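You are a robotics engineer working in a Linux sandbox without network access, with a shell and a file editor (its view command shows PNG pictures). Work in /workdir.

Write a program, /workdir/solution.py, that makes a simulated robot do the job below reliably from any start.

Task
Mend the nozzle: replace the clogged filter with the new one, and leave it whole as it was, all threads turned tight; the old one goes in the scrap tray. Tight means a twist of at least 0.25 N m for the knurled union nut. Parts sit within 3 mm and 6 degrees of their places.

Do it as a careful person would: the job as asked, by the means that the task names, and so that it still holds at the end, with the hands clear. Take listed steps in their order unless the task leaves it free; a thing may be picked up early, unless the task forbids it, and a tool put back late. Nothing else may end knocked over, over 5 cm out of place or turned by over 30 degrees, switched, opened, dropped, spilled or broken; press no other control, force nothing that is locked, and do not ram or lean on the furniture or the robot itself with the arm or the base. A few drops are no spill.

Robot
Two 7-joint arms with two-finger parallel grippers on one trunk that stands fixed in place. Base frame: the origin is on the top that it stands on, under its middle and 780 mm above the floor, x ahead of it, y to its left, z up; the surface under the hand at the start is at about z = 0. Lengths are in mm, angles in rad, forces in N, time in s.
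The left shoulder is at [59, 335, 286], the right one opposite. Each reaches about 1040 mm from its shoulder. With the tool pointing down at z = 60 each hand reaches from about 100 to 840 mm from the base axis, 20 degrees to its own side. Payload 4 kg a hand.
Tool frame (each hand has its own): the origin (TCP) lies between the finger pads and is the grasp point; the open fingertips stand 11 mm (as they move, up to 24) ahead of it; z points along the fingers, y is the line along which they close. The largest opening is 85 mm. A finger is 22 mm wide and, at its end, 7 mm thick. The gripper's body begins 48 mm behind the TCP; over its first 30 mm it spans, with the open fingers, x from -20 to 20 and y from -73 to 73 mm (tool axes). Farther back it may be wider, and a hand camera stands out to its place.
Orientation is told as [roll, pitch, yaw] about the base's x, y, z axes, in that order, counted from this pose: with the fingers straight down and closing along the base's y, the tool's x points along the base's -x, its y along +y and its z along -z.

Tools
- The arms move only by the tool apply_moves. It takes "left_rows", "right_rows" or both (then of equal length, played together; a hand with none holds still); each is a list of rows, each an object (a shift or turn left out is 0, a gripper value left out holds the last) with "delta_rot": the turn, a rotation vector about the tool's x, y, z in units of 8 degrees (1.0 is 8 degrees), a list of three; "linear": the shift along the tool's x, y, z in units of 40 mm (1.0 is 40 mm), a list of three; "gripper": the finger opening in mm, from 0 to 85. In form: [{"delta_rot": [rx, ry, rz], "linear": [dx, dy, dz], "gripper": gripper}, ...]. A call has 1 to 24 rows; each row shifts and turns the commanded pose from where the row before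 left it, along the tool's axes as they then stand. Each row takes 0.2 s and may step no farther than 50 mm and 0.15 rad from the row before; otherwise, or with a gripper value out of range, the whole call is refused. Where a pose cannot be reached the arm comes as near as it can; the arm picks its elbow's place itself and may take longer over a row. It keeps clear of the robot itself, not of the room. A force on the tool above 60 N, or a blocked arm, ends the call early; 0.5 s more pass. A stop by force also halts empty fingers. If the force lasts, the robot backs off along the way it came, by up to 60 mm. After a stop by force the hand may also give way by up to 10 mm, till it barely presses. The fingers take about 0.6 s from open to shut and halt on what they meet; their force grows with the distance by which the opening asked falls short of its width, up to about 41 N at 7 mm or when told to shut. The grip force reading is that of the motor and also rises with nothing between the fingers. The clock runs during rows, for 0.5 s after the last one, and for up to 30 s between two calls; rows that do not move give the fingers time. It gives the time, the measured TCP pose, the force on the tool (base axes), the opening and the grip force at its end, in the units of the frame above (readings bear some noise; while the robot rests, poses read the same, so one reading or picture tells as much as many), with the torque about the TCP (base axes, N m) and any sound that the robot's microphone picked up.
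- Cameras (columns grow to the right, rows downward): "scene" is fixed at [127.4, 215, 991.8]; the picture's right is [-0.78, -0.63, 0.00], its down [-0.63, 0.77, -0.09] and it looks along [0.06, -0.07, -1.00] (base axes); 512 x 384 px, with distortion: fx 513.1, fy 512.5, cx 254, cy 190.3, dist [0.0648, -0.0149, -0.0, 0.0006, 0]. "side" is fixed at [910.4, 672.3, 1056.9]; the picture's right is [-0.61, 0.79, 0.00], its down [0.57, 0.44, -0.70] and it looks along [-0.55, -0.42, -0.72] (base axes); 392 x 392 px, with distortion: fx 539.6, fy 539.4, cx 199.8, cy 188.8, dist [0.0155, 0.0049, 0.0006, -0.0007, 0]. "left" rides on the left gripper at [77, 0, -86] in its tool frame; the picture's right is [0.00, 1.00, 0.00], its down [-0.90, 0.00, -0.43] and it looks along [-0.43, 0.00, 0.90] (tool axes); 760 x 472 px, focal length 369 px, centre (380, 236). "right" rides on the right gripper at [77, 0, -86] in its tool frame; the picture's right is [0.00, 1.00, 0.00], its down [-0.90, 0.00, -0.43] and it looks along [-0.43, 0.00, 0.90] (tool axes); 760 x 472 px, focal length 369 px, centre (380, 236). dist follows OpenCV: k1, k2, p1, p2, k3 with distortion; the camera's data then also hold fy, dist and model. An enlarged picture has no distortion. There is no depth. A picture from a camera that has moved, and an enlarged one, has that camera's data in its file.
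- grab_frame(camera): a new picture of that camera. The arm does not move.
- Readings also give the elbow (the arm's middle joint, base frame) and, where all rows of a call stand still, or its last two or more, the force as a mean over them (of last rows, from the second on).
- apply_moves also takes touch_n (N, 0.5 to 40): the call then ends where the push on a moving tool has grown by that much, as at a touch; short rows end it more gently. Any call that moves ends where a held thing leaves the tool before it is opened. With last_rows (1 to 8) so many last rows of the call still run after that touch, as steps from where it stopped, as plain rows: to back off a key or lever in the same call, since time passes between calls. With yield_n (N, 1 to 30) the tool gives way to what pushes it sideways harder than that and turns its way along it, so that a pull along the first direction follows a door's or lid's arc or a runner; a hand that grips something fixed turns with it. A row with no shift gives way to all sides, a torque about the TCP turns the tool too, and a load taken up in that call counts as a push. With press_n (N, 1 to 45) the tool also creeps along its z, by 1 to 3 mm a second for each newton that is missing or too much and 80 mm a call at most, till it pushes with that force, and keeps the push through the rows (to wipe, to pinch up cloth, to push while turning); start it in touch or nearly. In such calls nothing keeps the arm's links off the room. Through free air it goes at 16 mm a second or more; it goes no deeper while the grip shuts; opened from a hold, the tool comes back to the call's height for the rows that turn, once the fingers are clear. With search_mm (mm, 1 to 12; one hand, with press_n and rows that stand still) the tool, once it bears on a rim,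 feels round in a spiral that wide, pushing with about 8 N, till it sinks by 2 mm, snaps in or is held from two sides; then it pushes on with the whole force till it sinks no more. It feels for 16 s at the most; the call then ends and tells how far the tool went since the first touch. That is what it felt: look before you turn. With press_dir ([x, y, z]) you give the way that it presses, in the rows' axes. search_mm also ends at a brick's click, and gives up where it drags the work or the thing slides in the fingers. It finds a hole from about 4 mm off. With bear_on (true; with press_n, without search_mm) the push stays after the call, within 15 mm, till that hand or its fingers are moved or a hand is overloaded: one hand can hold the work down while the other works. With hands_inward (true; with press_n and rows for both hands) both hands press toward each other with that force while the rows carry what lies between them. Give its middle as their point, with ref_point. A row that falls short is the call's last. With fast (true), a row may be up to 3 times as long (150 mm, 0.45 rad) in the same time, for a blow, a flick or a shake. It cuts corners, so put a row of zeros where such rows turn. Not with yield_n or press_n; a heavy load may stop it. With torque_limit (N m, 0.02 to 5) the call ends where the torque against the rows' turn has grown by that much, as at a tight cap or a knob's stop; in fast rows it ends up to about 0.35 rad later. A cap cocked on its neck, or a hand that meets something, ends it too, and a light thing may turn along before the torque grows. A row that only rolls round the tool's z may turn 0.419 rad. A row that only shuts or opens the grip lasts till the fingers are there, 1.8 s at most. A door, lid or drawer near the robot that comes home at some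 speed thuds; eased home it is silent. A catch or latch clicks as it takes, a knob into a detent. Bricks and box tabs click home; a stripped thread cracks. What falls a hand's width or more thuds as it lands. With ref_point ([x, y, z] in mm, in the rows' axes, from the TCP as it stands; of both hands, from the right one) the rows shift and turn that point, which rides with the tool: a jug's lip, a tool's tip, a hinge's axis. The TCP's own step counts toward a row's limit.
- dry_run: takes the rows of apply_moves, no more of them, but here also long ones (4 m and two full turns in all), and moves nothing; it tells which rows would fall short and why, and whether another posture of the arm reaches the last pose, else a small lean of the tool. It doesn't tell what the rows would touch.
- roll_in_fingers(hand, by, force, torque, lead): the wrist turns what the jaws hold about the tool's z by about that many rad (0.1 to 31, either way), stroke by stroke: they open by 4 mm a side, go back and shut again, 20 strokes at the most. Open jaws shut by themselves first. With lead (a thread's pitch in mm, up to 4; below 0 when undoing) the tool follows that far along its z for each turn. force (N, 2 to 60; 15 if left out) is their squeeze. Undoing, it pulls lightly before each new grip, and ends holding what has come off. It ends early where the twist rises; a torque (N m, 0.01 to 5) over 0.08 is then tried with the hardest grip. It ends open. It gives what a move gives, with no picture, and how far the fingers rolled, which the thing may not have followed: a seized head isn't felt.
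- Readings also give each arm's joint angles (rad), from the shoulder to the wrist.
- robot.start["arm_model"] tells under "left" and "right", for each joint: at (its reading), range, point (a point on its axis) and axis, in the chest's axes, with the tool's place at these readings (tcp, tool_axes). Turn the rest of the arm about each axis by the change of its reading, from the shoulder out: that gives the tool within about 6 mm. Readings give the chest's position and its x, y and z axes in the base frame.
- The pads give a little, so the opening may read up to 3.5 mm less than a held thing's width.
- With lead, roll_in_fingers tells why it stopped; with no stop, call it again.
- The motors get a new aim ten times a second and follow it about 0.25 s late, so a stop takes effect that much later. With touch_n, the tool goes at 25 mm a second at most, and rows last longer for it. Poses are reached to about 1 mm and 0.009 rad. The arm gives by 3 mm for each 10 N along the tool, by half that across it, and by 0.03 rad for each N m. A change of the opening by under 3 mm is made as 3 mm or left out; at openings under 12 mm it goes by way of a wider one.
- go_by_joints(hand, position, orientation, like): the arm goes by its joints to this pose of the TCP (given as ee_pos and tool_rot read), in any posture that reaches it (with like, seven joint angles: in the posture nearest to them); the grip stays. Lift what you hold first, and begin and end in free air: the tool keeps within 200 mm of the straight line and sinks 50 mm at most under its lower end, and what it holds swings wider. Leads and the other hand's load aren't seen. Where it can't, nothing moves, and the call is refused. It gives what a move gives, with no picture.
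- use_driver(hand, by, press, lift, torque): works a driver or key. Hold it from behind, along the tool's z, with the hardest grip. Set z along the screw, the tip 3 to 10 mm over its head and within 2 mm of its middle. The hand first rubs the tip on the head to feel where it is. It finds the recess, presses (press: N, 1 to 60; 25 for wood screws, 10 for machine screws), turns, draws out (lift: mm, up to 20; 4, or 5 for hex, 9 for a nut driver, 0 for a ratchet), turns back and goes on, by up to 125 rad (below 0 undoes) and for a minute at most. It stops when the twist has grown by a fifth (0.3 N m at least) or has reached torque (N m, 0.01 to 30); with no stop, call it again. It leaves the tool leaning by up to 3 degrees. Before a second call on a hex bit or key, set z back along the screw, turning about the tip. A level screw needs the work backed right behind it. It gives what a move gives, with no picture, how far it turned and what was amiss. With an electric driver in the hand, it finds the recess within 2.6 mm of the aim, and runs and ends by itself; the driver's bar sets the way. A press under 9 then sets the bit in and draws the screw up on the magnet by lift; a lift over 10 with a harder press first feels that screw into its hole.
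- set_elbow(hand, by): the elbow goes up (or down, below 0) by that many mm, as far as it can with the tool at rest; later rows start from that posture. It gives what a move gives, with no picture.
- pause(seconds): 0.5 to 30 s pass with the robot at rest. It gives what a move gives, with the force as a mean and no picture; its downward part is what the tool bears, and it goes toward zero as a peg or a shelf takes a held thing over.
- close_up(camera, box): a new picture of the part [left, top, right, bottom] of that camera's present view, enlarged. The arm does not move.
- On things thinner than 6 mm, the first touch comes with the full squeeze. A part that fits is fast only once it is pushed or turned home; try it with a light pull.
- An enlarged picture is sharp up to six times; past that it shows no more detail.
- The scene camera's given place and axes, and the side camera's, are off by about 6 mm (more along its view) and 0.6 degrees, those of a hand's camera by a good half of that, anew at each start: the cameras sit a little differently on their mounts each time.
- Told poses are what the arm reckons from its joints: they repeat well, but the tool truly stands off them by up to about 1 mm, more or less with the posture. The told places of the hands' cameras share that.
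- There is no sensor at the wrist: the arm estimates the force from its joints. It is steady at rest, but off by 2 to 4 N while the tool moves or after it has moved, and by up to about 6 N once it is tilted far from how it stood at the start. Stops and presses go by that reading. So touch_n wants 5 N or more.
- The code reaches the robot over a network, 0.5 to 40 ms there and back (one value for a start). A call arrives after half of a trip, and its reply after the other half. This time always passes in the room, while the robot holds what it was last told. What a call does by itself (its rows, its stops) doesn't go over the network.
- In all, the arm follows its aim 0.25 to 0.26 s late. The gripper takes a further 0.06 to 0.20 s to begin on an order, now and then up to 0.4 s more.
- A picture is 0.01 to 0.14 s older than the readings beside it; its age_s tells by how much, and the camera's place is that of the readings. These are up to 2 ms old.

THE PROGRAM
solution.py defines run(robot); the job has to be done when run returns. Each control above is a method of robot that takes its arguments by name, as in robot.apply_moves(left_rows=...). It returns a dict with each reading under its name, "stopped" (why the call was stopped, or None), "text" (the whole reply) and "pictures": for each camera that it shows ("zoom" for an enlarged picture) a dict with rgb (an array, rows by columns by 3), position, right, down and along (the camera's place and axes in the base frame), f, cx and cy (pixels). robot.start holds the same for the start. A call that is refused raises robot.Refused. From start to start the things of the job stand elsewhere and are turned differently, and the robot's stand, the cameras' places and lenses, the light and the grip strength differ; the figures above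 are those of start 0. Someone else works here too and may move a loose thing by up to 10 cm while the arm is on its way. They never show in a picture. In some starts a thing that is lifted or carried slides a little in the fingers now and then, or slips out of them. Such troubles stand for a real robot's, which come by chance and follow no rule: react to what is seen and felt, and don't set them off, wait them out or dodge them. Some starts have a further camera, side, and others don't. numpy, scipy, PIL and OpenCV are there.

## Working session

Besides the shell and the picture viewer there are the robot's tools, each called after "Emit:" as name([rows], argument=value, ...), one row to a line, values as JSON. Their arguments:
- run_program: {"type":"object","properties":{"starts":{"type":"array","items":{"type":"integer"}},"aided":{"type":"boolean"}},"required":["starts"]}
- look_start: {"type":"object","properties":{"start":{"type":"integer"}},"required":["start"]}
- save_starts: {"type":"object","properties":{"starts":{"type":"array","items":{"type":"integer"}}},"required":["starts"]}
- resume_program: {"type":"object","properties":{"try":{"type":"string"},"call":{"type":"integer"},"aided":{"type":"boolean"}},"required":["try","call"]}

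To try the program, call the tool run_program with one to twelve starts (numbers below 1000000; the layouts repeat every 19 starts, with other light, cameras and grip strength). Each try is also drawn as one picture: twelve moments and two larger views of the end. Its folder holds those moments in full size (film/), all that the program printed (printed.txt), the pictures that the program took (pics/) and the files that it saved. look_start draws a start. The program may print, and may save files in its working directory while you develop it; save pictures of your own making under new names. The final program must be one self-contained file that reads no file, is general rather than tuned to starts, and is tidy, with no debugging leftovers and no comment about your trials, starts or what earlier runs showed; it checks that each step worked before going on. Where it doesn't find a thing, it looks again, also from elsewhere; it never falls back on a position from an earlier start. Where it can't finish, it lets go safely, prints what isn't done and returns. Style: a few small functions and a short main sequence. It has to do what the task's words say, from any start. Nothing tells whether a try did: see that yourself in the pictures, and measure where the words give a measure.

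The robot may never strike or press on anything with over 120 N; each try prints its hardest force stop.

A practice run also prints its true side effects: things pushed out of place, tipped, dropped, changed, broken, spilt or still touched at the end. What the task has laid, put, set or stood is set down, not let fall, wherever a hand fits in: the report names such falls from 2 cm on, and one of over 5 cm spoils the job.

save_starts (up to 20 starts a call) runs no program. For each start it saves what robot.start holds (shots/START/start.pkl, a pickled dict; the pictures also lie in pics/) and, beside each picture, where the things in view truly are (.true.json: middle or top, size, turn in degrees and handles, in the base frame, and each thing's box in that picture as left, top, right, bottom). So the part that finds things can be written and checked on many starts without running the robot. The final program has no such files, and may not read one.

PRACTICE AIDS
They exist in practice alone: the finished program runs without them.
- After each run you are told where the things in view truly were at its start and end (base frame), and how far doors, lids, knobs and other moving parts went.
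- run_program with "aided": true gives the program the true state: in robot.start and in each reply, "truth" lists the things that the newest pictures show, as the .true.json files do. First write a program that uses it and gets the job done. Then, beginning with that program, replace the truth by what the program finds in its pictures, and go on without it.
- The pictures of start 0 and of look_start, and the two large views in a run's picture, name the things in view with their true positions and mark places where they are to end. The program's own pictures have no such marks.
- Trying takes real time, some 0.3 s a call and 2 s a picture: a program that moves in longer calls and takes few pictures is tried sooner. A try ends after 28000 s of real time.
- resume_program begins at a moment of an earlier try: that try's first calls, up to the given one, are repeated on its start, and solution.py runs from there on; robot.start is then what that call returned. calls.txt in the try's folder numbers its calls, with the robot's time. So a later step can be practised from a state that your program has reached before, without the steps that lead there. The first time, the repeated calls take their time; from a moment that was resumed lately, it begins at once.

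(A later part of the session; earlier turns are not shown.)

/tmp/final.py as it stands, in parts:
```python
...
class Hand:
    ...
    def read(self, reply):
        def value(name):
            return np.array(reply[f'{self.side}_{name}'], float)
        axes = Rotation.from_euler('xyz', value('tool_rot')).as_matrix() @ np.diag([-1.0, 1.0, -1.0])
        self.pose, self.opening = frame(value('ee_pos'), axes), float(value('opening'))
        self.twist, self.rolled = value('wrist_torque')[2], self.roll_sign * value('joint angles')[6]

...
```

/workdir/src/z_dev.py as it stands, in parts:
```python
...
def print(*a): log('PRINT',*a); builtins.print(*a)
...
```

View /workdir/runs/017_start74/film.png

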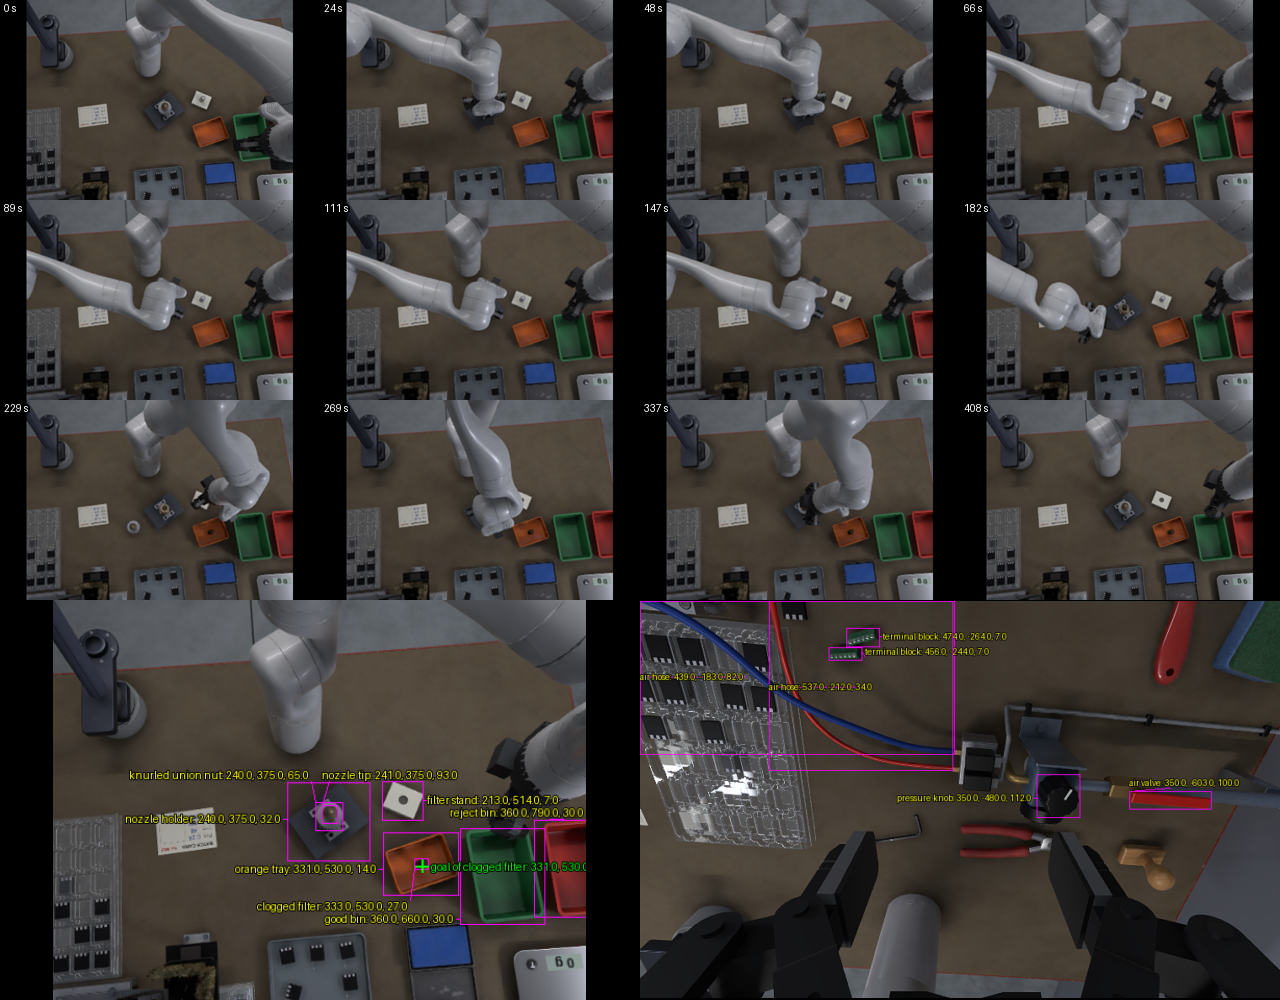

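```bash
cd /workdir && for s in 75 70 71; do echo == $s; n=$(grep -n ">> turn_nut" runs/017_start$s/log.txt | tail -1 | cut -d: -f1); tail -n +$n runs/017_start$s/log.txt | grep -E "^  t" | sed -E 's/ q3 [^ ]+//' | cut -c1-190 | tail -42 | head -38; done
```

```text
== 75
  t211.0 r p[182.4 209.6 150.9] h-2.94 l0.003 o65.6 F[1.0, -0.6, -0.9] Tz-0.05 q7 1.981  
  t212.5 r p[182.8 209.2 114.8] h-2.94 l0.004 o65.6 F[0.0, 0.8, -0.6] Tz-0.17 q7 1.991  
  t214.3 r p[182.3 209.8  84.7] h-2.94 l0.004 o65.6 F[0.3, 0.2, -1.7] Tz-0.1 q7 1.984  
  t215.7 r p[182.5 209.9  85.6] h-2.94 l0.004 o44.8 F[0.4, 0.0, -1.6] Tz-0.11 q7 1.984  nut [183, 210, 73] y84 t0
  t219.9 r p[183.  209.9  84.3] h-0.66 l0.002 o44.4 F[-1.0, 0.4, 3.6] Tz-0.12 q7 -1.456  nut [183, 210, 71] y-144 t0
  t220.9 r p[182.9 209.7  83.4] h-0.66 l0.002 o58.0 F[-1.2, 0.5, 0.3] Tz-0.1 q7 -1.456  
  t224.7 r p[183.1 209.8  83.7] h-2.94 l0.003 o58.0 F[-0.4, 0.1, -0.2] Tz-0.24 q7 1.363  
  t226.4 r p[183.1 209.6  83.7] h-2.94 l0.003 o45.6 F[-0.4, 0.1, -0.5] Tz-0.17 q7 1.365  tip [182, 210, 93] y-122 t0
  t231.1 r p[182.6 210.2  82.5] h-0.66 l0.003 o45.6 F[0.3, -1.3, 2.5] Tz-0.08 q7 -1.862  nut [183, 210, 70] y-13 t0
  t232.2 r p[182.5 210.1  81.5] h-0.66 l0.003 o58.4 F[0.2, 0.0, 0.0] Tz-0.27 q7 -1.862  
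  t236.2 r p[182.8 210.2  82. ] h-2.94 l0.003 o58.4 F[-0.3, 0.1, 0.5] Tz-0.17 q7 1.304  
  t236.9 r p[183.  209.2  82.9] h-2.94 l0.006 o58.4 F[0.6, -0.2, 0.3] Tz0.0 q7 1.309  
  t238.6 r p[182.5 209.8  83.8] h-2.94 l0.006 o45.6 F[0.3, 0.3, -0.2] Tz-0.13 q7 1.311  
  t242.5 r p[182.8 209.8  82.9] h-0.65 l0.002 o45.6 F[-0.1, 0.3, 2.7] Tz-0.16 q7 -1.869  nut [183, 210, 69] y118 t0
  t243.5 r p[182.9 208.9  81.5] h-0.65 l0.009 o58.4 F[-0.2, -1.1, 0.6] Tz-0.03 q7 -1.871  
  t247.3 r p[183.8 209.2  82.4] h-2.94 l0.005 o58.4 F[-0.4, 0.0, 0.0] Tz-0.27 q7 1.278  
  t248.1 r p[181.6 210.1  81.3] h-2.94 l0.004 o58.4 F[-0.9, 0.4, -0.8] Tz-0.26 q7 1.269  
  t248.8 r p[182.9 209.6  82.6] h-2.94 l0.007 o58.4 F[-0.3, 0.8, -0.4] Tz-0.14 q7 1.276  
  t250.4 r p[182.8 209.3  82.5] h-2.94 l0.006 o44.8 F[-0.4, 0.7, -0.3] Tz-0.18 q7 1.276  
  t254.4 r p[183.  209.7  81.3] h-0.65 l0.006 o44.4 F[-0.6, -1.1, 1.7] Tz-0.19 q7 -1.881  nut [183, 210, 68] y-112 t0
  t255.3 r p[183.1 209.7  80.4] h-0.65 l0.005 o58.0 F[0.1, 0.1, -0.8] Tz-0.17 q7 -1.883  
  t259.4 r p[183.6 209.8  80.5] h-2.94 l0.005 o58.0 F[-0.1, -1.1, 0.7] Tz-0.18 q7 1.351  
  t260.8 r p[183.5 209.8  80.4] h-2.94 l0.005 o46.0 F[-0.2, -1.4, 0.7] Tz-0.24 q7 1.351  
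  t266.1 r p[182.3 210.   79. ] h-0.66 l0.002 o46.0 F[-1.4, 2.2, 0.2] Tz-0.11 q7 -1.843  nut [183, 210, 66] y19 t0
  t267.0 r p[183.8 209.7  78.9] h-0.66 l0.002 o58.4 F[0.2, 1.2, 0.5] Tz-0.02 q7 -1.843  
  t270.9 r p[183.4 210.1  78.9] h-2.94 l0.004 o58.4 F[0.5, 1.0, 0.3] Tz-0.2 q7 1.335  
  t272.4 r p[183.5 209.5  79.1] h-2.94 l0.003 o45.6 F[0.0, 0.6, 1.7] Tz-0.25 q7 1.337  
  t278.9 r p[182.9 209.3  78.5] h1.00 l0.003 o45.6 F[-0.6, 0.3, -0.1] Tz-0.08 q7 -0.733  nut [183, 210, 66] y-115 t0
  t282.8 r p[182.5 209.8  78.4] h-0.66 l0.007 o45.6 F[-2.3, 0.4, 0.1] Tz-0.19 q7 -2.131  nut [183, 210, 65] y151 t0
  t284.5 r p[182.7 208.9  78.8] h-0.66 l0.008 o58.0 F[-0.8, -1.3, -0.5] Tz0.01 q7 -2.128  
  t288.6 r p[182.9 209.5  78.5] h-2.94 l0.006 o58.0 F[0.1, 0.3, -1.0] Tz-0.17 q7 1.299  
  t290.0 r p[182.7 209.5  78.9] h-2.94 l0.004 o45.2 F[0.2, 1.2, -1.2] Tz-0.2 q7 1.3  
  t293.7 r p[182.8 210.   78.6] h1.96 l0.003 o44.4 F[-0.4, 0.1, -0.2] Tz-0.19 q7 0.04 ['stopped in row 16 (right hand): the torque grew by the amount asked; the commanded pose is now the mea
  t294.6 r p[182.7 210.   78.4] h1.94 l0.003 o44.4 F[0.8, -0.7, 1.4] Tz0.31 q7 0.019  nut [183, 210, 65] y67 t0
  t295.7 r p[182.3 209.8  77.6] h1.92 l0.003 o66.0 F[0.3, -0.4, -1.5] Tz-0.13 q7 0.002  
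  t296.7 r p[183.1 209.7 152.6] h1.92 l0.005 o66.0 F[0.6, 1.0, 0.9] Tz-0.2 q7 0.054  
  t302.6 r p[ 399.7 -378.4  300.9] h-0.09 l0.006 o66.0 F[-1.0, -1.1, 0.1] Tz-0.09 q7 -0.042  
  t304.1 r p[ 396.  -381.9  299.6] h-0.10 l0.008 o66.0 F[-0.1, 0.0, 0.1] Tz-0.07 q7 -0.04  
== 70
  t208.4 l p[319.1 304.4 152. ] h1.90 l0.003 o66.5 F[0.6, -1.2, 1.3] Tz-0.11 q7 -2.21  
  t210.0 l p[319.6 303.7 115.2] h1.90 l0.004 o66.5 F[0.7, -1.6, 1.9] Tz-0.05 q7 -2.368  
  t211.7 l p[319.3 303.8  85.8] h1.90 l0.004 o66.5 F[-0.4, -1.6, 1.1] Tz0.02 q7 -2.475  
  t213.4 l p[318.6 303.6  85.8] h1.90 l0.003 o45.1 F[-3.3, -0.6, 1.3] Tz-0.05 q7 -2.473  new [318, 304, 71] y-144 t0
  t217.3 l p[318.6 303.9  84.7] h-2.10 l0.004 o45.1 F[-4.4, 0.2, 3.4] Tz0.01 q7 0.632  nut [319, 304, 71] y-130 t0
  t218.7 l p[318.7 303.9  84.7] h-2.10 l0.004 o57.6 F[0.6, -0.7, 0.3] Tz-0.03 q7 0.632  
  t222.1 l p[319.7 303.8  84.2] h1.90 l0.004 o57.6 F[0.2, 0.1, -0.6] Tz-0.01 q7 -1.845  
  t223.5 l p[318.7 303.5  84.1] h1.90 l0.002 o46.0 F[-1.5, -1.8, 0.2] Tz0.01 q7 -1.845  nut [319, 304, 71] y-131 t0
  t227.4 l p[319.  304.2  83. ] h-2.10 l0.003 o46.0 F[-3.5, 0.1, 3.7] Tz0.03 q7 1.084  nut [319, 304, 70] y0 t0
  t228.8 l p[319.1 304.1  82.9] h-2.10 l0.002 o58.3 F[0.2, -1.3, -0.2] Tz-0.02 q7 1.086  
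  t232.3 l p[320.  304.1  82.4] h1.90 l0.004 o58.3 F[2.8, -1.0, 0.3] Tz-0.09 q7 -1.792  
  t233.3 l p[319.1 304.   83.4] h1.90 l0.005 o58.3 F[0.9, -2.0, -0.5] Tz-0.11 q7 -1.817  
  t234.9 l p[318.5 303.8  83.5] h1.90 l0.005 o45.1 F[0.8, -0.7, -1.0] Tz-0.18 q7 -1.815  
  t238.8 l p[318.7 304.1  82.3] h-2.10 l0.007 o44.4 F[1.1, 0.8, 3.1] Tz0.01 q7 1.105  nut [319, 304, 69] y134 t0
  t239.7 l p[318.2 303.3  81.6] h-2.10 l0.005 o58.0 F[2.8, 0.8, 0.8] Tz-0.08 q7 1.098  
  t243.2 l p[318.5 303.7  81.7] h1.91 l0.005 o58.0 F[1.3, -1.7, -1.0] Tz-0.07 q7 -1.785  
  t244.9 l p[318.5 303.8  81.6] h1.90 l0.004 o45.6 F[1.1, -2.3, -0.6] Tz-0.08 q7 -1.778  
  t248.8 l p[318.6 303.7  80.6] h-2.10 l0.002 o45.6 F[-0.9, -0.4, 3.6] Tz-0.01 q7 1.131  nut [319, 304, 68] y-96 t0
  t249.7 l p[318.8 303.8  79.6] h-2.10 l0.002 o58.3 F[0.5, -0.6, 1.7] Tz-0.06 q7 1.121  
  t253.2 l p[318.7 303.6  80.2] h1.90 l0.000 o58.3 F[2.2, -1.3, 0.5] Tz-0.08 q7 -1.735  
  t254.8 l p[318.5 303.5  80.1] h1.90 l0.002 o45.6 F[2.2, -1.4, 0.7] Tz-0.04 q7 -1.735  
  t258.7 l p[318.7 304.1  79. ] h-2.10 l0.000 o45.6 F[0.5, -0.9, 4.3] Tz-0.17 q7 1.15  nut [319, 304, 66] y35 t0
  t259.6 l p[319. 304.  78.] h-2.10 l0.000 o58.3 F[1.7, -1.2, 1.4] Tz0.0 q7 1.147  
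  t263.1 l p[318.6 303.5  78.5] h1.90 l0.002 o58.3 F[0.4, -0.6, 0.9] Tz-0.18 q7 -1.681  
  t264.7 l p[318.8 303.6  78.4] h1.90 l0.002 o44.4 F[1.4, -0.5, 2.1] Tz-0.21 q7 -1.681  
  t271.2 l p[318.1 303.9  77.9] h-0.44 l0.000 o44.4 F[1.2, -1.6, 0.9] Tz-0.14 q7 -0.026  nut [319, 304, 66] y-100 t0
  t275.1 l p[318.6 303.8  77.6] h-2.10 l0.004 o44.4 F[0.6, -2.5, -2.4] Tz-0.1 q7 1.147  nut [319, 304, 65] y165 t0
  t276.8 l p[318.7 303.7  78.5] h-2.10 l0.004 o58.0 F[-0.2, -1.5, -0.5] Tz-0.02 q7 1.15  tip [318, 304, 93] y-102 t0
  t280.2 l p[318.5 303.7  78.2] h1.90 l0.001 o58.0 F[1.1, -1.1, -1.0] Tz-0.07 q7 -1.644  
  t281.7 l p[318.6 303.6  78.3] h1.90 l0.003 o46.0 F[1.0, -0.4, -1.0] Tz-0.11 q7 -1.653  
  t285.2 l p[318.  303.5  77.7] h0.54 l0.004 o45.6 F[0.9, -1.5, 1.0] Tz-0.45 q7 -0.696 ['stopped in row 16 (left hand): the torque grew by the amount asked; the commanded pose is now the mea
  t286.2 l p[318.8 303.7  77.9] h0.52 l0.005 o46.0 F[-0.8, -4.3, 0.3] Tz0.21 q7 -0.672  
  t286.9 l p[319.6 304.1  77.9] h0.46 l0.007 o46.0 F[-0.1, -2.1, 0.8] Tz0.31 q7 -0.648  
  t287.6 l p[319.9 304.1  78. ] h0.41 l0.005 o46.0 F[1.1, -0.5, -0.5] Tz0.16 q7 -0.609  
  t289.2 l p[318.7 303.8  78. ] h0.03 l0.003 o45.1 F[-0.4, 0.2, 0.3] Tz-0.17 q7 -0.333 ['stopped in row 5 (left hand): the torque grew by the amount asked; the commanded pose is now the meas
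  t290.1 l p[319.5 303.7  78.1] h0.01 l0.002 o45.6 F[-1.7, 0.6, -0.3] Tz0.28 q7 -0.314  
  t290.8 l p[320.3 303.7  78.2] h-0.05 l0.004 o45.6 F[0.4, -0.2, -0.1] Tz0.27 q7 -0.274  
  t291.5 l p[319.3 303.6  78. ] h-0.10 l0.002 o46.0 F[-0.6, 0.6, 0.8] Tz0.4 q7 -0.232  
== 71
  t286.9 r p[189.3 294.3  82.8] h-0.63 l0.002 o44.4 F[2.6, -3.4, -0.3] Tz-0.07 q7 -1.983  nut [188, 295, 71] y-22 t0
  t287.8 r p[188.7 295.3  82.7] h-0.63 l0.002 o58.0 F[3.0, 0.5, -2.3] Tz-0.04 q7 -1.986  
  t290.3 r p[188.7 295.3  82.9] h1.62 l0.003 o58.0 F[1.5, -0.3, -1.9] Tz-0.02 q7 -0.157  
  t291.9 r p[188.9 295.3  82.7] h1.62 l0.003 o45.6 F[0.8, -0.9, -1.2] Tz-0.17 q7 -0.155  
  t294.4 r p[189.7 294.1  82.2] h-0.63 l0.000 o45.6 F[1.8, -2.3, 2.5] Tz-0.05 q7 -1.997  nut [188, 295, 70] y-151 t0
  t295.8 r p[189.6 294.   82. ] h-0.64 l0.000 o58.5 F[0.3, 0.2, -1.8] Tz-0.14 q7 -2.002  nut [188, 295, 70] y-152 t0
  t298.2 r p[189.  294.9  81.8] h1.62 l0.005 o58.5 F[1.9, -0.3, -1.1] Tz-0.03 q7 -0.134  
  t299.9 r p[189.  295.2  81.4] h1.62 l0.005 o45.6 F[0.9, 0.0, -1.4] Tz-0.14 q7 -0.133  
  t302.6 r p[189.5 294.2  80.8] h-0.63 l0.000 o45.6 F[2.2, -3.1, -2.1] Tz0.03 q7 -2.005  nut [188, 295, 69] y79 t0
  t303.7 r p[188.9 295.   80.8] h-0.63 l0.000 o58.5 F[1.3, -1.0, -1.0] Tz-0.07 q7 -2.0  
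  t306.4 r p[189.  294.7  80.5] h1.62 l0.002 o58.5 F[2.0, -1.1, -0.4] Tz-0.11 q7 -0.147  
  t308.0 r p[189.1 295.2  80.3] h1.62 l0.002 o44.4 F[1.5, -0.7, -1.0] Tz-0.11 q7 -0.145  
  t310.7 r p[189.7 294.   79.8] h-0.63 l0.002 o44.4 F[3.1, -3.3, -1.1] Tz0.05 q7 -2.018  nut [188, 295, 68] y-50 t0
  t311.8 r p[188.5 295.3  79.3] h-0.63 l0.004 o58.0 F[0.9, 0.0, -0.5] Tz-0.07 q7 -2.014  
  t314.2 r p[188.4 295.2  80.2] h1.63 l0.004 o58.0 F[1.4, -0.3, -1.7] Tz-0.06 q7 -0.175  
  t315.6 r p[189.1 295.5  79.5] h1.62 l0.003 o45.6 F[1.1, -0.5, -1.7] Tz-0.1 q7 -0.176  
  t318.3 r p[189.6 294.1  79. ] h-0.63 l0.005 o45.6 F[3.7, -5.1, -0.3] Tz0.03 q7 -2.035  nut [188, 295, 68] y-179 t0
  t319.6 r p[189.5 294.   79. ] h-0.64 l0.005 o58.0 F[1.5, -0.6, -1.3] Tz-0.03 q7 -2.039  
  t322.3 r p[188.5 295.1  78.1] h1.62 l0.003 o58.0 F[1.0, -0.5, -0.1] Tz-0.03 q7 -0.202  
  t323.0 r p[188.4 295.1  80.8] h1.62 l0.004 o58.0 F[0.8, -0.4, -1.3] Tz-0.11 q7 -0.209  
  t324.6 r p[189.2 295.1  80.8] h1.61 l0.004 o46.1 F[0.3, 1.0, -0.8] Tz-0.06 q7 -0.215  
  t327.1 r p[189.6 294.1  80.2] h-0.64 l0.000 o46.1 F[1.7, -3.8, 1.2] Tz0.01 q7 -2.044  nut [188, 295, 67] y52 t0
  t328.5 r p[189.5 294.1  80. ] h-0.64 l0.002 o58.5 F[1.7, 0.2, -1.2] Tz-0.08 q7 -2.049  nut [188, 295, 67] y51 t0
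  t330.9 r p[189.2 295.6  79.7] h1.62 l0.002 o58.5 F[1.8, -0.1, -0.8] Tz-0.19 q7 -0.208  
  t332.5 r p[189.2 295.3  79.4] h1.62 l0.002 o44.9 F[2.9, 1.4, -0.9] Tz-0.05 q7 -0.211  
  t335.1 r p[189.8 294.1  79. ] h-0.64 l0.002 o44.9 F[1.9, -2.5, 1.8] Tz-0.08 q7 -2.046  nut [188, 295, 66] y-79 t0
  t336.4 r p[189.7 294.1  79. ] h-0.64 l0.002 o58.5 F[1.5, 0.3, -1.6] Tz-0.05 q7 -2.046  
  t338.9 r p[188.7 295.2  79. ] h1.62 l0.002 o58.5 F[0.9, 0.0, -1.7] Tz-0.13 q7 -0.227  
  t341.2 r p[189.2 295.   78. ] h1.62 l0.003 o45.6 F[2.1, -1.4, -0.6] Tz0.04 q7 -0.225  nut [188, 295, 66] y-78 t0
  t346.3 r p[189.5 294.3  77.8] h-0.63 l0.004 o45.2 F[4.7, -4.7, 0.0] Tz-0.06 q7 -2.337  nut [188, 295, 66] y153 t0
  t348.8 r p[189.3 294.1  76.6] h-0.64 l0.005 o58.0 F[1.1, -1.2, 0.0] Tz-0.09 q7 -2.34  
  t351.7 r p[189.1 295.   78.4] h1.62 l0.004 o58.0 F[1.8, -0.8, -0.5] Tz0.01 q7 -0.236  
  t353.5 r p[189.2 294.9  78.1] h1.62 l0.004 o46.1 F[1.4, -0.6, -0.4] Tz-0.07 q7 -0.237  
  t358.6 r p[189.6 294.1  77.4] h-0.64 l0.004 o46.1 F[3.5, -4.1, -0.8] Tz-0.09 q7 -2.377  nut [188, 295, 65] y24 t0
  t359.5 r p[188.9 295.   78.9] h-0.63 l0.004 o58.5 F[0.3, 0.4, -0.8] Tz-0.07 q7 -2.37  
  t362.2 r p[188.4 294.5  78. ] h1.62 l0.004 o58.5 F[0.1, 0.4, -0.9] Tz-0.09 q7 -0.246  
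  t363.8 r p[189.1 294.7  78.6] h1.62 l0.000 o45.6 F[0.8, 0.3, -0.6] Tz-0.01 q7 -0.25  
  t367.7 r p[188.8 294.1  78.2] h0.47 l0.004 o45.2 F[2.0, -1.6, -1.0] Tz-0.03 q7 -1.339 ['stopped in row 13 (right hand): the torque grew by the amount asked; the commanded pose is now the m
```

```bash
cd /workdir && tail -22 runs/017_start70/calls.txt | cut -c1-200; cat dev/probe_head.py; ls dev; grep -l gripper_force runs/*/*.txt | head
```

```text
167 254.8 s apply_moves
168 258.7 s apply_moves
169 259.6 s apply_moves
170 263.1 s apply_moves
171 264.7 s apply_moves
172 271.2 s apply_moves
173 275.1 s apply_moves
174 276.8 s apply_moves
175 280.2 s apply_moves
176 281.7 s apply_moves
177 285.2 s apply_moves
178 286.2 s apply_moves
179 286.9 s apply_moves
180 287.6 s apply_moves
181 289.2 s apply_moves
182 290.1 s apply_moves
183 290.8 s apply_moves
184 291.5 s apply_moves
185 292.6 s apply_moves
186 293.5 s apply_moves
187 293.5 s close_up
188 297.6 s apply_moves
import numpy as np
def show(tag,r,side='left'):
    T={t['name']:t for t in r.get('truth',[])}
    s='; '.join(f"{k[:7]} {[round(v,1) for v in T[k]['centre']]} y{T[k]['yaw']:.0f} t{T[k]['tilt']}" for k in('nozzle holder','knurled union nut','nozzle tip') if k in T)
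    ex=[l[:100] for l in r['text'].split('\n') if not l.startswith(('left','right','chest','time_s'))]
    print(tag,'z',r[side+'_ee_pos'][2],'yaw',r[side+'_tool_rot'][2],'o',r[side+'_opening'],'F',r[side+'_contact_force'],'Tz',r[side+'_wrist_torque'][2],s,ex or '')
def mv(robot,tag,n=1,turn=0,up=0,g=None,side='left',**k):
    row={'delta_rot':[0,0,-np.degrees(turn)/8/n],'linear':[0,0,-up/40/n]}
    if g is not None: row['gripper']=g
    r=robot.apply_moves(**{side+'_rows':[row]*n},**k); show(tag,r,side); return r
aided.py
base.py
drop.py
e1.py
e2.py
e3.py
e4.py
e5.py
e6.py
e7.py
ed.py
engine.py
inhand.py
lg.sh
ls.py
mont.py
motion.py
mounts.pkl
probe_head.py
shapes.py
show.py
showpk.py
summ.py
vt.py
runs/002_start0/printed.txt
```

```bash
cd /workdir && cat > solution.py <<'EOF'
import numpy as np
def mv(robot,tag,n=1,turn=0,g=None,side='left',**k):
    row={'delta_rot':[0,0,-np.degrees(turn)/8/n]}
    if g is not None: row['gripper']=g
    r=robot.apply_moves(**{side+'_rows':[row]*n},**k)
    rs=[robot.pause(seconds=0.5) for _ in range(3)]
    T={t['name']:t for t in rs[-1].get('truth',[])}
    s=' '.join(f"{k[:3]} {T[k]['yaw']:.0f}" for k in('nozzle holder','knurled union nut') if k in T)
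    print(tag,'yaw',r[side+'_tool_rot'][2],'o',r[side+'_opening'],'G',r[side+'_gripper_force'],'Tz',[x[side+'_wrist_torque'][2] for x in [r]+rs],s)
def run(robot):
    mv(robot,'hold')
    for i in range(8): mv(robot,'on',turn=-0.05)
    mv(robot,'open',g=58)
    mv(robot,'free',turn=0.3)
    mv(robot,'shut',g=0)
    for i in range(14): mv(robot,'off',turn=0.015)
EOF
```

```text
(no output)
```

Emit:
resume_program(try="017_start70", call=184, aided=true)

```text
start 70: the program ran to its end; ended at 391 s after 104 calls; force stops 0; side effects: nz nut is still touched; picture: runs/018_start70/film.png
truly, at the start (base frame, mm): nozzle holder middle [319.0, 304.0, 32.0], turned -145.0 degrees; new filter middle [263.0, 479.0, 27.0], turned -99.0 degrees; nozzle tip middle [319.0, 304.0, 93.0], turned -145.0 degrees; knurled union nut middle [319.0, 304.0, 65.0], turned -145.0 degrees; scrap tray top [374.0, 480.0, 4.0], turned -93.0 degrees; second near bristle tips middle [464.0, 62.0, 147.0], slid to -0.0 (shut 0.0, open 28.0); first near bristle tips middle [464.0, 94.0, 147.0], slid to -0.0 (shut 0.0, open 28.0); near nipper jaw middle [507.0, 68.0, 171.0], turned to 7.0 degrees (shut 0.0, open 7.0); first left bristle tips middle [483.0, 119.0, 148.0], slid to -0.0 (shut 0.0, open 28.0); far nipper jaw middle [517.0, 68.0, 171.0], turned to 7.0 degrees (shut 0.0, open 7.0); second near bristle tuft middle [464.0, 62.0, 115.0], turned to -0.0 degrees (shut 0.0, open 50.0); first near bristle tuft middle [464.0, 94.0, 115.0], turned to 0.0 degrees (shut 0.0, open 50.0); second left bristle tips middle [517.0, 115.0, 148.0], slid to -0.0 (shut 0.0, open 28.0); first left bristle tuft middle [483.0, 119.0, 116.0], turned to 0.0 degrees (shut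 0.0, open 50.0); first far bristle tips middle [546.0, 100.0, 148.0], slid to -0.0 (shut 0.0, open 28.0); second far bristle tips middle [552.0, 69.0, 148.0], slid to -0.0 (shut 0.0, open 28.0)
truly, at the end (base frame, mm): nozzle holder middle [318.0, 304.0, 32.0], turned -147.0 degrees; new filter middle [318.0, 305.0, 71.0], turned -145.0 degrees; nozzle tip middle [318.0, 305.0, 93.0], turned -104.0 degrees; knurled union nut middle [318.0, 304.0, 65.0], turned 81.0 degrees; clogged filter middle [372.0, 482.0, 27.0], turned -115.0 degrees; scrap tray top [374.0, 480.0, 4.0], turned -93.0 degrees; raw component middle [468.0, 285.0, 7.0], turned -89.0 degrees; raw component middle [468.0, 337.0, 7.0], turned -83.0 degrees; raw component middle [468.0, 233.0, 7.0], turned -83.0 degrees; parts tray middle [500.0, 285.0, 6.0], turned -90.0 degrees; orange tray middle [374.0, 480.0, 14.0], turned -93.0 degrees; filter stand middle [263.0, 479.0, 7.0], turned -99.0 degrees; raw component middle [520.0, 337.0, 7.0], turned -87.0 degrees; short component middle [528.0, 240.0, 7.0], turned -20.0 degrees; pressure knob middle [350.0, -530.0, 112.0], turned to 200.0 degrees (shut 0.0, open 280.0); first left bristle tuft middle [483.0, 119.0, 116.0], turned to 0.0 degrees (shut 0.0, open 50.0)
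truly, parts that move: second near bristle tips slides from 0 (shut) to 28 (open) mm: -0 at the start, -0 to -0 on the way, -0 at the end; first near bristle tips slides from 0 (shut) to 28 (open) mm: -0 at the start, -0 to -0 on the way, -0 at the end; near nipper jaw turns from 0 (shut) to 7 (open) degrees: 7 at the start, 7 to 7 on the way, 7 at the end; first left bristle tips slides from 0 (shut) to 28 (open) mm: -0 at the start, -0 to -0 on the way, -0 at the end; far nipper jaw turns from 0 (shut) to 7 (open) degrees: 7 at the start, 7 to 7 on the way, 7 at the end; second near bristle tuft turns from 0 (shut) to 50 (open) degrees: -0 at the start, -0 to -0 on the way, -0 at the end; first near bristle tuft turns from 0 (shut) to 50 (open) degrees: 0 at the start, 0 to 0 on the way, 0 at the end; second left bristle tips slides from 0 (shut) to 28 (open) mm: -0 at the start, -0 to -0 on the way, -0 at the end
hold yaw 3.037 o 46.0 G 31.1 Tz [0.11, 0.09, 0.05, -0.14] noz -145 knu 82
on yaw 2.985 o 46.0 G 31.1 Tz [-0.03, -0.08, -0.01, -0.01] noz -145 knu 82
on yaw 2.939 o 46.0 G 30.2 Tz [0.17, 0.14, 0.02, 0.0] noz -145 knu 82
on yaw 2.882 o 45.6 G 29.8 Tz [0.06, -0.01, -0.08, -0.1] noz -145 knu 82
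on yaw 2.832 o 45.1 G 29.2 Tz [-0.05, -0.07, -0.28, -0.32] noz -145 knu 82
on yaw 2.775 o 44.9 G 27.6 Tz [-0.22, -0.26, -0.4, -0.25] noz -145 knu 82
on yaw 2.742 o 44.4 G 26.8 Tz [0.45, 0.34, 0.23, 0.21] noz -146 knu 82
on yaw 2.698 o 44.9 G 27.7 Tz [0.62, 0.34, 0.29, 0.27] noz -147 knu 81
on yaw 2.65 o 45.1 G 28.8 Tz [0.61, 0.5, 0.12, 0.1] noz -147 knu 80
open yaw 2.628 o 57.6 G 0.1 Tz [-0.03, -0.03, -0.03, -0.03] noz -147 knu 80
free yaw 2.929 o 57.6 G 0.1 Tz [-0.04, -0.05, -0.04, -0.05] noz -147 knu 80
shut yaw 2.925 o 46.0 G 30.7 Tz [-0.18, -0.22, -0.03, -0.04] noz -147 knu 80
off yaw 2.93 o 46.0 G 30.6 Tz [-0.48, -0.3, -0.21, -0.16] noz -147 knu 80
off yaw 2.946 o 46.0 G 30.7 Tz [-0.53, -0.47, -0.4, -0.39] noz -147 knu 81
off yaw 2.962 o 46.0 G 31.0 Tz [-0.62, -0.12, -0.05, -0.14] noz -147 knu 81
off yaw 2.979 o 46.0 G 30.9 Tz [-0.41, -0.36, -0.11, -0.28] noz -147 knu 81
off yaw 2.995 o 46.0 G 30.9 Tz [-0.43, -0.2, 0.09, 0.12] noz -147 knu 81
off yaw 3.014 o 46.0 G 30.2 Tz [-0.28, -0.31, -0.27, -0.26] noz -147 knu 81
off yaw 3.027 o 46.0 G 30.7 Tz [-0.42, -0.23, -0.09, -0.03] noz -147 knu 81
off yaw 3.04 o 46.0 G 30.6 Tz [-0.36, -0.12, -0.04, -0.18] noz -147 knu 81
off yaw 3.056 o 46.0 G 30.7 Tz [-0.31, -0.28, -0.19, 0.0] noz -147 knu 81
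off yaw 3.072 o 45.6 G 30.5 Tz [-0.32, -0.06, 0.17, 0.2] noz -147 knu 81
off yaw 3.091 o 45.6 G 30.4 Tz [0.1, 0.12, 0.16, 0.2] noz -147 knu 81
off yaw 3.102 o 45.6 G 29.4 Tz [-0.09, -0.02, -0.04, 0.01] noz -147 knu 81
off yaw 3.122 o 45.6 G 29.9 Tz [-0.18, 0.16, 0.18, 0.08] noz -147 knu 81
off yaw 3.135 o 45.6 G 29.4 Tz [-0.1, -0.04, 0.17, 0.07] noz -147 knu 81
```

```bash
cd /workdir && python - <<'EOF'
s=open('solution.py').read()
s=s[:s.index('def run')]+'''def run(robot):
    mv(robot,'open',g=58)
    mv(robot,'free',turn=0.1)
    mv(robot,'shut',g=0)
    for t in [0.01]*3+[0.02]*4+[0.04]*4+[0.1]*3: mv(robot,'off',turn=t)
'''
open('solution.py','w').write(s.replace('range(3)','range(1)'))
EOF
```

```text
(no output)
```

Emit:
resume_program(try="017_start70", call=184, aided=true)

```text
start 70: the program ran to its end; ended at 324 s after 34 calls; force stops 0; side effects: nz nut is still touched; picture: runs/019_start70/film.png
truly, at the start (base frame, mm): nozzle holder middle [319.0, 304.0, 32.0], turned -145.0 degrees; new filter middle [263.0, 479.0, 27.0], turned -99.0 degrees; nozzle tip middle [319.0, 304.0, 93.0], turned -145.0 degrees; knurled union nut middle [319.0, 304.0, 65.0], turned -145.0 degrees; scrap tray top [374.0, 480.0, 4.0], turned -93.0 degrees; second near bristle tips middle [464.0, 62.0, 147.0], slid to -0.0 (shut 0.0, open 28.0); first near bristle tips middle [464.0, 94.0, 147.0], slid to -0.0 (shut 0.0, open 28.0); near nipper jaw middle [507.0, 68.0, 171.0], turned to 7.0 degrees (shut 0.0, open 7.0); first left bristle tips middle [483.0, 119.0, 148.0], slid to -0.0 (shut 0.0, open 28.0); far nipper jaw middle [517.0, 68.0, 171.0], turned to 7.0 degrees (shut 0.0, open 7.0); second near bristle tuft middle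 [464.0, 62.0, 115.0], turned to -0.0 degrees (shut 0.0, open 50.0); first near bristle tuft middle [464.0, 94.0, 115.0], turned to 0.0 degrees (shut 0.0, open 50.0); second left bristle tips middle [517.0, 115.0, 148.0], slid to -0.0 (shut 0.0, open 28.0); first left bristle tuft middle [483.0, 119.0, 116.0], turned to 0.0 degrees (shut 0.0, open 50.0); first far bristle tips middle [546.0, 100.0, 148.0], slid to -0.0 (shut 0.0, open 28.0); second far bristle tips middle [552.0, 69.0, 148.0], slid to -0.0 (shut 0.0, open 28.0)
truly, at the end (base frame, mm): nozzle holder middle [318.0, 304.0, 32.0], turned -145.0 degrees; nozzle tip middle [318.0, 304.0, 93.0], turned -102.0 degrees; knurled union nut middle [318.0, 304.0, 65.0], turned 107.0 degrees; clogged filter middle [372.0, 482.0, 27.0], turned -115.0 degrees; scrap tray top [374.0, 480.0, 4.0], turned -93.0 degrees; raw component middle [468.0, 285.0, 7.0], turned -89.0 degrees; raw component middle [468.0, 337.0, 7.0], turned -83.0 degrees; raw component middle [468.0, 233.0, 7.0], turned -83.0 degrees; parts tray middle [500.0, 285.0, 6.0], turned -90.0 degrees; filter stand middle [263.0, 479.0, 7.0], turned -99.0 degrees; orange tray middle [374.0, 480.0, 14.0], turned -93.0 degrees; raw component middle [520.0, 337.0, 7.0], turned -87.0 degrees; short component middle [528.0, 240.0, 7.0], turned -20.0 degrees; pressure knob middle [350.0, -530.0, 112.0], turned to 200.0 degrees (shut 0.0, open 280.0); first left bristle tuft middle [483.0, 119.0, 116.0], turned to 0.0 degrees (shut 0.0, open 50.0); first left bristle tips middle [483.0, 119.0, 148.0], slid to -0.0 (shut 0.0, open 28.0)
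truly, parts that move: second near bristle tips slides from 0 (shut) to 28 (open) mm: -0 at the start, -0 to -0 on the way, -0 at the end; first near bristle tips slides from 0 (shut) to 28 (open) mm: -0 at the start, -0 to -0 on the way, -0 at the end; near nipper jaw turns from 0 (shut) to 7 (open) degrees: 7 at the start, 7 to 7 on the way, 7 at the end; first left bristle tips slides from 0 (shut) to 28 (open) mm: -0 at the start, -0 to -0 on the way, -0 at the end; far nipper jaw turns from 0 (shut) to 7 (open) degrees: 7 at the start, 7 to 7 on the way, 7 at the end; second near bristle tuft turns from 0 (shut) to 50 (open) degrees: -0 at the start, -0 to -0 on the way, -0 at the end; first near bristle tuft turns from 0 (shut) to 50 (open) degrees: 0 at the start, 0 to 0 on the way, 0 at the end; second left bristle tips slides from 0 (shut) to 28 (open) mm: -0 at the start, -0 to -0 on the way, -0 at the end
open yaw 3.028 o 58.3 G 0.1 Tz [-0.02, -0.01] noz -145 knu 82
free yaw 3.131 o 58.3 G 0.1 Tz [-0.03, -0.03] noz -145 knu 82
shut yaw 3.131 o 45.6 G 30.9 Tz [-0.09, -0.06] noz -145 knu 82
off yaw 3.135 o 45.6 G 30.8 Tz [-0.1, -0.1] noz -145 knu 82
off yaw -3.139 o 45.6 G 30.7 Tz [-0.07, 0.01] noz -145 knu 82
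off yaw -3.122 o 45.1 G 30.2 Tz [-0.01, 0.08] noz -145 knu 82
off yaw -3.113 o 45.1 G 29.6 Tz [-0.25, 0.06] noz -145 knu 82
off yaw -3.091 o 45.1 G 29.8 Tz [-0.1, 0.03] noz -145 knu 82
off yaw -3.065 o 44.9 G 28.4 Tz [-0.11, 0.17] noz -145 knu 82
off yaw -3.046 o 44.9 G 28.1 Tz [-0.1, 0.16] noz -145 knu 82
off yaw -3.016 o 44.4 G 27.3 Tz [-0.4, -0.39] noz -145 knu 82
off yaw -2.979 o 44.4 G 27.4 Tz [-0.31, 0.0] noz -145 knu 84
off yaw -2.935 o 44.4 G 27.7 Tz [-0.06, -0.05] noz -145 knu 87
off yaw -2.889 o 44.4 G 27.5 Tz [-0.25, -0.2] noz -145 knu 89
off yaw -2.788 o 44.4 G 27.7 Tz [0.09, 0.02] noz -145 knu 95
off yaw -2.69 o 44.4 G 27.3 Tz [-0.08, 0.0] noz -145 knu 101
off yaw -2.587 o 44.4 G 27.1 Tz [-0.03, -0.08] noz -145 knu 107
```

```bash
cd /workdir && rm -rf src_017 && cp -r src src_017 && cat src/*.py > solution.py
```

```text
(no output)
```

Emit:
run_program(starts=[77,78,79,80,81,82,83,86,88,90,93,94], aided=true)

```text
start 77: the program ran to its end; ended at 397 s after 247 calls; force stops 0; side effects: none; picture: runs/020_start77/film.png
truly, at the start (base frame, mm): nozzle holder middle [253.0, 266.0, 32.0], turned -73.0 degrees; new filter middle [248.0, 410.0, 27.0], turned -103.0 degrees; nozzle tip middle [253.0, 266.0, 93.0], turned -73.0 degrees; knurled union nut middle [253.0, 266.0, 65.0], turned -73.0 degrees; scrap tray top [353.0, 422.0, 4.0], turned -104.0 degrees; first near bristle tips middle [464.0, 44.0, 147.0], slid to -0.0 (shut 0.0, open 28.0); second near bristle tips middle [464.0, 12.0, 147.0], slid to -0.0 (shut 0.0, open 28.0); near nipper jaw middle [507.0, 18.0, 171.0], turned to 7.0 degrees (shut 0.0, open 7.0); first left bristle tips middle [483.0, 69.0, 148.0], slid to -0.0 (shut 0.0, open 28.0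); far nipper jaw middle [517.0, 18.0, 171.0], turned to 7.0 degrees (shut 0.0, open 7.0); first near bristle tuft middle [464.0, 44.0, 115.0], turned to 0.0 degrees (shut 0.0, open 50.0); second near bristle tuft middle [464.0, 12.0, 115.0], turned to -0.0 degrees (shut 0.0, open 50.0); second left bristle tips middle [517.0, 65.0, 148.0], slid to -0.0 (shut 0.0, open 28.0); first left bristle tuft middle [483.0, 69.0, 116.0], turned to 0.0 degrees (shut 0.0, open 50.0); first far bristle tips middle [546.0, 50.0, 148.0], slid to -0.0 (shut 0.0, open 28.0); second left bristle tuft middle [517.0, 65.0, 116.0], turned to 0.0 degrees (shut 0.0, open 50.0)
truly, at the end (base frame, mm): nozzle holder middle [253.0, 266.0, 32.0], turned -73.0 degrees; new filter middle [254.0, 266.0, 71.0], turned -148.0 degrees; nozzle tip middle [254.0, 266.0, 93.0], turned -43.0 degrees; knurled union nut middle [253.0, 266.0, 65.0], turned 135.0 degrees; scrap tray top [353.0, 422.0, 4.0], turned -104.0 degrees; air hose middle [439.0, -283.0, 82.0]; pressure knob middle [350.0, -580.0, 112.0], turned to 200.0 degrees (shut 0.0, open 280.0); good bin middle [360.0, 560.0, 30.0], turned -88.0 degrees; finished component middle [401.0, -257.0, 27.0], turned -90.0 degrees; terminal block middle [456.0, -344.0, 7.0], turned -82.0 degrees; finished component middle [444.0, -257.0, 27.0], turned -91.0 degrees; terminal block middle [474.0, -364.0, 7.0], turned -72.0 degrees; reject bin middle [360.0, 690.0, 30.0], turned -90.0 degrees; air hose middle [537.0, -312.0, 34.0]; finished component middle [401.0, -224.0, 27.0], turned -91.0 degrees; finished component middle [498.0, -292.0, 3.0], turned -88.0 degrees
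truly, parts that move: first near bristle tips slides from 0 (shut) to 28 (open) mm: -0 at the start, -0 to -0 on the way, -0 at the end; second near bristle tips slides from 0 (shut) to 28 (open) mm: -0 at the start, -0 to -0 on the way, -0 at the end; near nipper jaw turns from 0 (shut) to 7 (open) degrees: 7 at the start, 7 to 7 on the way, 7 at the end; first left bristle tips slides from 0 (shut) to 28 (open) mm: -0 at the start, -0 to -0 on the way, -0 at the end; far nipper jaw turns from 0 (shut) to 7 (open) degrees: 7 at the start, 7 to 7 on the way, 7 at the end; first near bristle tuft turns from 0 (shut) to 50 (open) degrees: 0 at the start, 0 to 0 on the way, 0 at the end; second near bristle tuft turns from 0 (shut) to 50 (open) degrees: -0 at the start, -0 to -0 on the way, -0 at the end; second left bristle tips slides from 0 (shut) to 28 (open) mm: -0 at the start, -0 to -0 on the way, -0 at the end
The right hand did not get to [256. 266. 152.]; trying again.
The nozzle is mended.

start 78: the program ran to its end; ended at 317 s after 192 calls; force stops 0; side effects: none; picture: runs/020_start78/film.png
truly, at the start (base frame, mm): nozzle holder middle [222.0, -28.0, 32.0], turned -111.0 degrees; new filter middle [189.0, 188.0, 27.0], turned -71.0 degrees; nozzle tip middle [222.0, -28.0, 93.0], turned -111.0 degrees; knurled union nut middle [222.0, -28.0, 65.0], turned -111.0 degrees; scrap tray top [310.0, 141.0, 4.0], turned -77.0 degrees; first left bristle tips middle [433.0, -181.0, 148.0], slid to -0.0 (shut 0.0, open 28.0); near nipper jaw middle [457.0, -232.0, 171.0], turned to 7.0 degrees (shut 0.0, open 7.0); far nipper jaw middle [467.0, -232.0, 171.0], turned to 7.0 degrees (shut 0.0, open 7.0); second left bristle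 tips middle [467.0, -185.0, 148.0], slid to -0.0 (shut 0.0, open 28.0); first near bristle tips middle [414.0, -206.0, 147.0], slid to -0.0 (shut 0.0, open 28.0); first far bristle tips middle [496.0, -200.0, 148.0], slid to -0.0 (shut 0.0, open 28.0); second near bristle tips middle [414.0, -238.0, 147.0], slid to -0.0 (shut 0.0, open 28.0); second far bristle tips middle [502.0, -231.0, 148.0], slid to -0.0 (shut 0.0, open 28.0); first left bristle tuft middle [433.0, -181.0, 116.0], turned to 0.0 degrees (shut 0.0, open 50.0); second left bristle tuft middle [467.0, -185.0, 116.0], turned to 0.0 degrees (shut 0.0, open 50.0); first near bristle tuft middle [414.0, -206.0, 115.0], turned to 0.0 degrees (shut 0.0, open 50.0)
truly, at the end (base frame, mm): nozzle holder middle [222.0, -28.0, 32.0], turned -112.0 degrees; new filter middle [222.0, -28.0, 71.0], turned -101.0 degrees; nozzle tip middle [222.0, -28.0, 93.0], turned -68.0 degrees; knurled union nut middle [222.0, -28.0, 65.0], turned 118.0 degrees; clogged filter middle [313.0, 141.0, 27.0], turned -81.0 degrees; scrap tray top [310.0, 141.0, 4.0], turned -77.0 degrees; near nipper jaw middle [457.0, -232.0, 171.0], turned to 7.0 degrees (shut 0.0, open 7.0); far nipper jaw middle [467.0, -232.0, 171.0], turned to 7.0 degrees (shut 0.0, open 7.0); second near bristle tips middle [414.0, -238.0, 147.0], slid to -0.0 (shut 0.0, open 28.0); first near bristle tips middle [414.0, -206.0, 147.0], slid to -0.0 (shut 0.0, open 28.0); second near bristle tuft middle [414.0, -238.0, 115.0], turned to -0.0 degrees (shut 0.0, open 50.0); second far bristle tips middle [502.0, -231.0, 148.0], slid to -0.0 (shut 0.0, open 28.0); first left bristle tips middle [433.0, -181.0, 148.0], slid to -0.0 (shut 0.0, open 28.0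); first near bristle tuft middle [414.0, -206.0, 115.0], turned to 0.0 degrees (shut 0.0, open 50.0); first far bristle tips middle [496.0, -200.0, 148.0], slid to -0.0 (shut 0.0, open 28.0); second left bristle tips middle [467.0, -185.0, 148.0], slid to -0.0 (shut 0.0, open 28.0)
truly, parts that move: first left bristle tips slides from 0 (shut) to 28 (open) mm: -0 at the start, -0 to -0 on the way, -0 at the end; near nipper jaw turns from 0 (shut) to 7 (open) degrees: 7 at the start, 7 to 7 on the way, 7 at the end; far nipper jaw turns from 0 (shut) to 7 (open) degrees: 7 at the start, 7 to 7 on the way, 7 at the end; second left bristle tips slides from 0 (shut) to 28 (open) mm: -0 at the start, -0 to -0 on the way, -0 at the end; first near bristle tips slides from 0 (shut) to 28 (open) mm: -0 at the start, -0 to -0 on the way, -0 at the end; first far bristle tips slides from 0 (shut) to 28 (open) mm: -0 at the start, -0 to -0 on the way, -0 at the end; second near bristle tips slides from 0 (shut) to 28 (open) mm: -0 at the start, -0 to -0 on the way, -0 at the end; second far bristle tips slides from 0 (shut) to 28 (open) mm: -0 at the start, -0 to -0 on the way, -0 at the end
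The nozzle is mended.

start 79: the program ran to its end; ended at 308 s after 192 calls; force stops 0; side effects: none; picture: runs/020_start79/film.png
truly, at the start (base frame, mm): nozzle holder middle [209.0, 241.0, 32.0], turned -115.0 degrees; new filter middle [215.0, 418.0, 27.0], turned -58.0 degrees; nozzle tip middle [209.0, 241.0, 93.0], turned -115.0 degrees; knurled union nut middle [209.0, 241.0, 65.0], turned -115.0 degrees; scrap tray top [344.0, 358.0, 4.0], turned -95.0 degrees; second near bristle tips middle [464.0, 12.0, 147.0], slid to -0.0 (shut 0.0, open 28.0); first near bristle tips middle [464.0, 44.0, 147.0], slid to -0.0 (shut 0.0, open 28.0); near nipper jaw middle [507.0, 18.0, 171.0], turned to 7.0 degrees (shut 0.0, open 7.0); far nipper jaw middle [517.0, 18.0, 171.0], turned to 7.0 degrees (shut 0.0, open 7.0); first left bristle tips middle [483.0, 69.0, 148.0], slid to -0.0 (shut 0.0, open 28.0); second left bristle tips middle [517.0, 65.0, 148.0], slid to -0.0 (shut 0.0, open 28.0); second near bristle tuft middle [464.0, 12.0, 115.0], turned to -0.0 degrees (shut 0.0, open 50.0); first near bristle tuft middle [464.0, 44.0, 115.0], turned to 0.0 degrees (shut 0.0, open 50.0); first left bristle tuft middle [483.0, 69.0, 116.0], turned to 0.0 degrees (shut 0.0, open 50.0); first far bristle tips middle [546.0, 50.0, 148.0], slid to -0.0 (shut 0.0, open 28.0); second far bristle tips middle [552.0, 19.0, 148.0], slid to -0.0 (shut 0.0, open 28.0)
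truly, at the end (base frame, mm): nozzle holder middle [209.0, 241.0, 32.0], turned -115.0 degrees; new filter middle [208.0, 241.0, 71.0], turned -43.0 degrees; nozzle tip middle [208.0, 242.0, 93.0], turned -133.0 degrees; knurled union nut middle [209.0, 241.0, 65.0], turned 56.0 degrees; clogged filter middle [345.0, 360.0, 27.0], turned 176.0 degrees; scrap tray top [344.0, 358.0, 4.0], turned -95.0 degrees; air hose middle [439.0, -283.0, 82.0]; pressure knob middle [350.0, -580.0, 112.0], turned to 200.0 degrees (shut 0.0, open 280.0); good bin middle [360.0, 560.0, 30.0], turned -88.0 degrees; finished component middle [401.0, -257.0, 27.0], turned -90.0 degrees; terminal block middle [456.0, -344.0, 7.0], turned -82.0 degrees; finished component middle [444.0, -257.0, 27.0], turned -91.0 degrees; terminal block middle [474.0, -364.0, 7.0], turned -72.0 degrees; reject bin middle [360.0, 690.0, 30.0], turned -90.0 degrees; air hose middle [537.0, -312.0, 34.0]; finished component middle [401.0, -224.0, 27.0], turned -91.0 degrees
truly, parts that move: second near bristle tips slides from 0 (shut) to 28 (open) mm: -0 at the start, -0 to -0 on the way, -0 at the end; first near bristle tips slides from 0 (shut) to 28 (open) mm: -0 at the start, -0 to -0 on the way, -0 at the end; near nipper jaw turns from 0 (shut) to 7 (open) degrees: 7 at the start, 7 to 7 on the way, 7 at the end; far nipper jaw turns from 0 (shut) to 7 (open) degrees: 7 at the start, 7 to 7 on the way, 7 at the end; first left bristle tips slides from 0 (shut) to 28 (open) mm: -0 at the start, -0 to -0 on the way, -0 at the end; second left bristle tips slides from 0 (shut) to 28 (open) mm: -0 at the start, -0 to -0 on the way, -0 at the end; second near bristle tuft turns from 0 (shut) to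 50 (open) degrees: -0 at the start, -0 to -0 on the way, -0 at the end; first near bristle tuft turns from 0 (shut) to 50 (open) degrees: 0 at the start, 0 to 0 on the way, 0 at the end
The nozzle is mended.

start 80: the program ran to its end; ended at 366 s after 239 calls; force stops 0; side effects: none; picture: runs/020_start80/film.png
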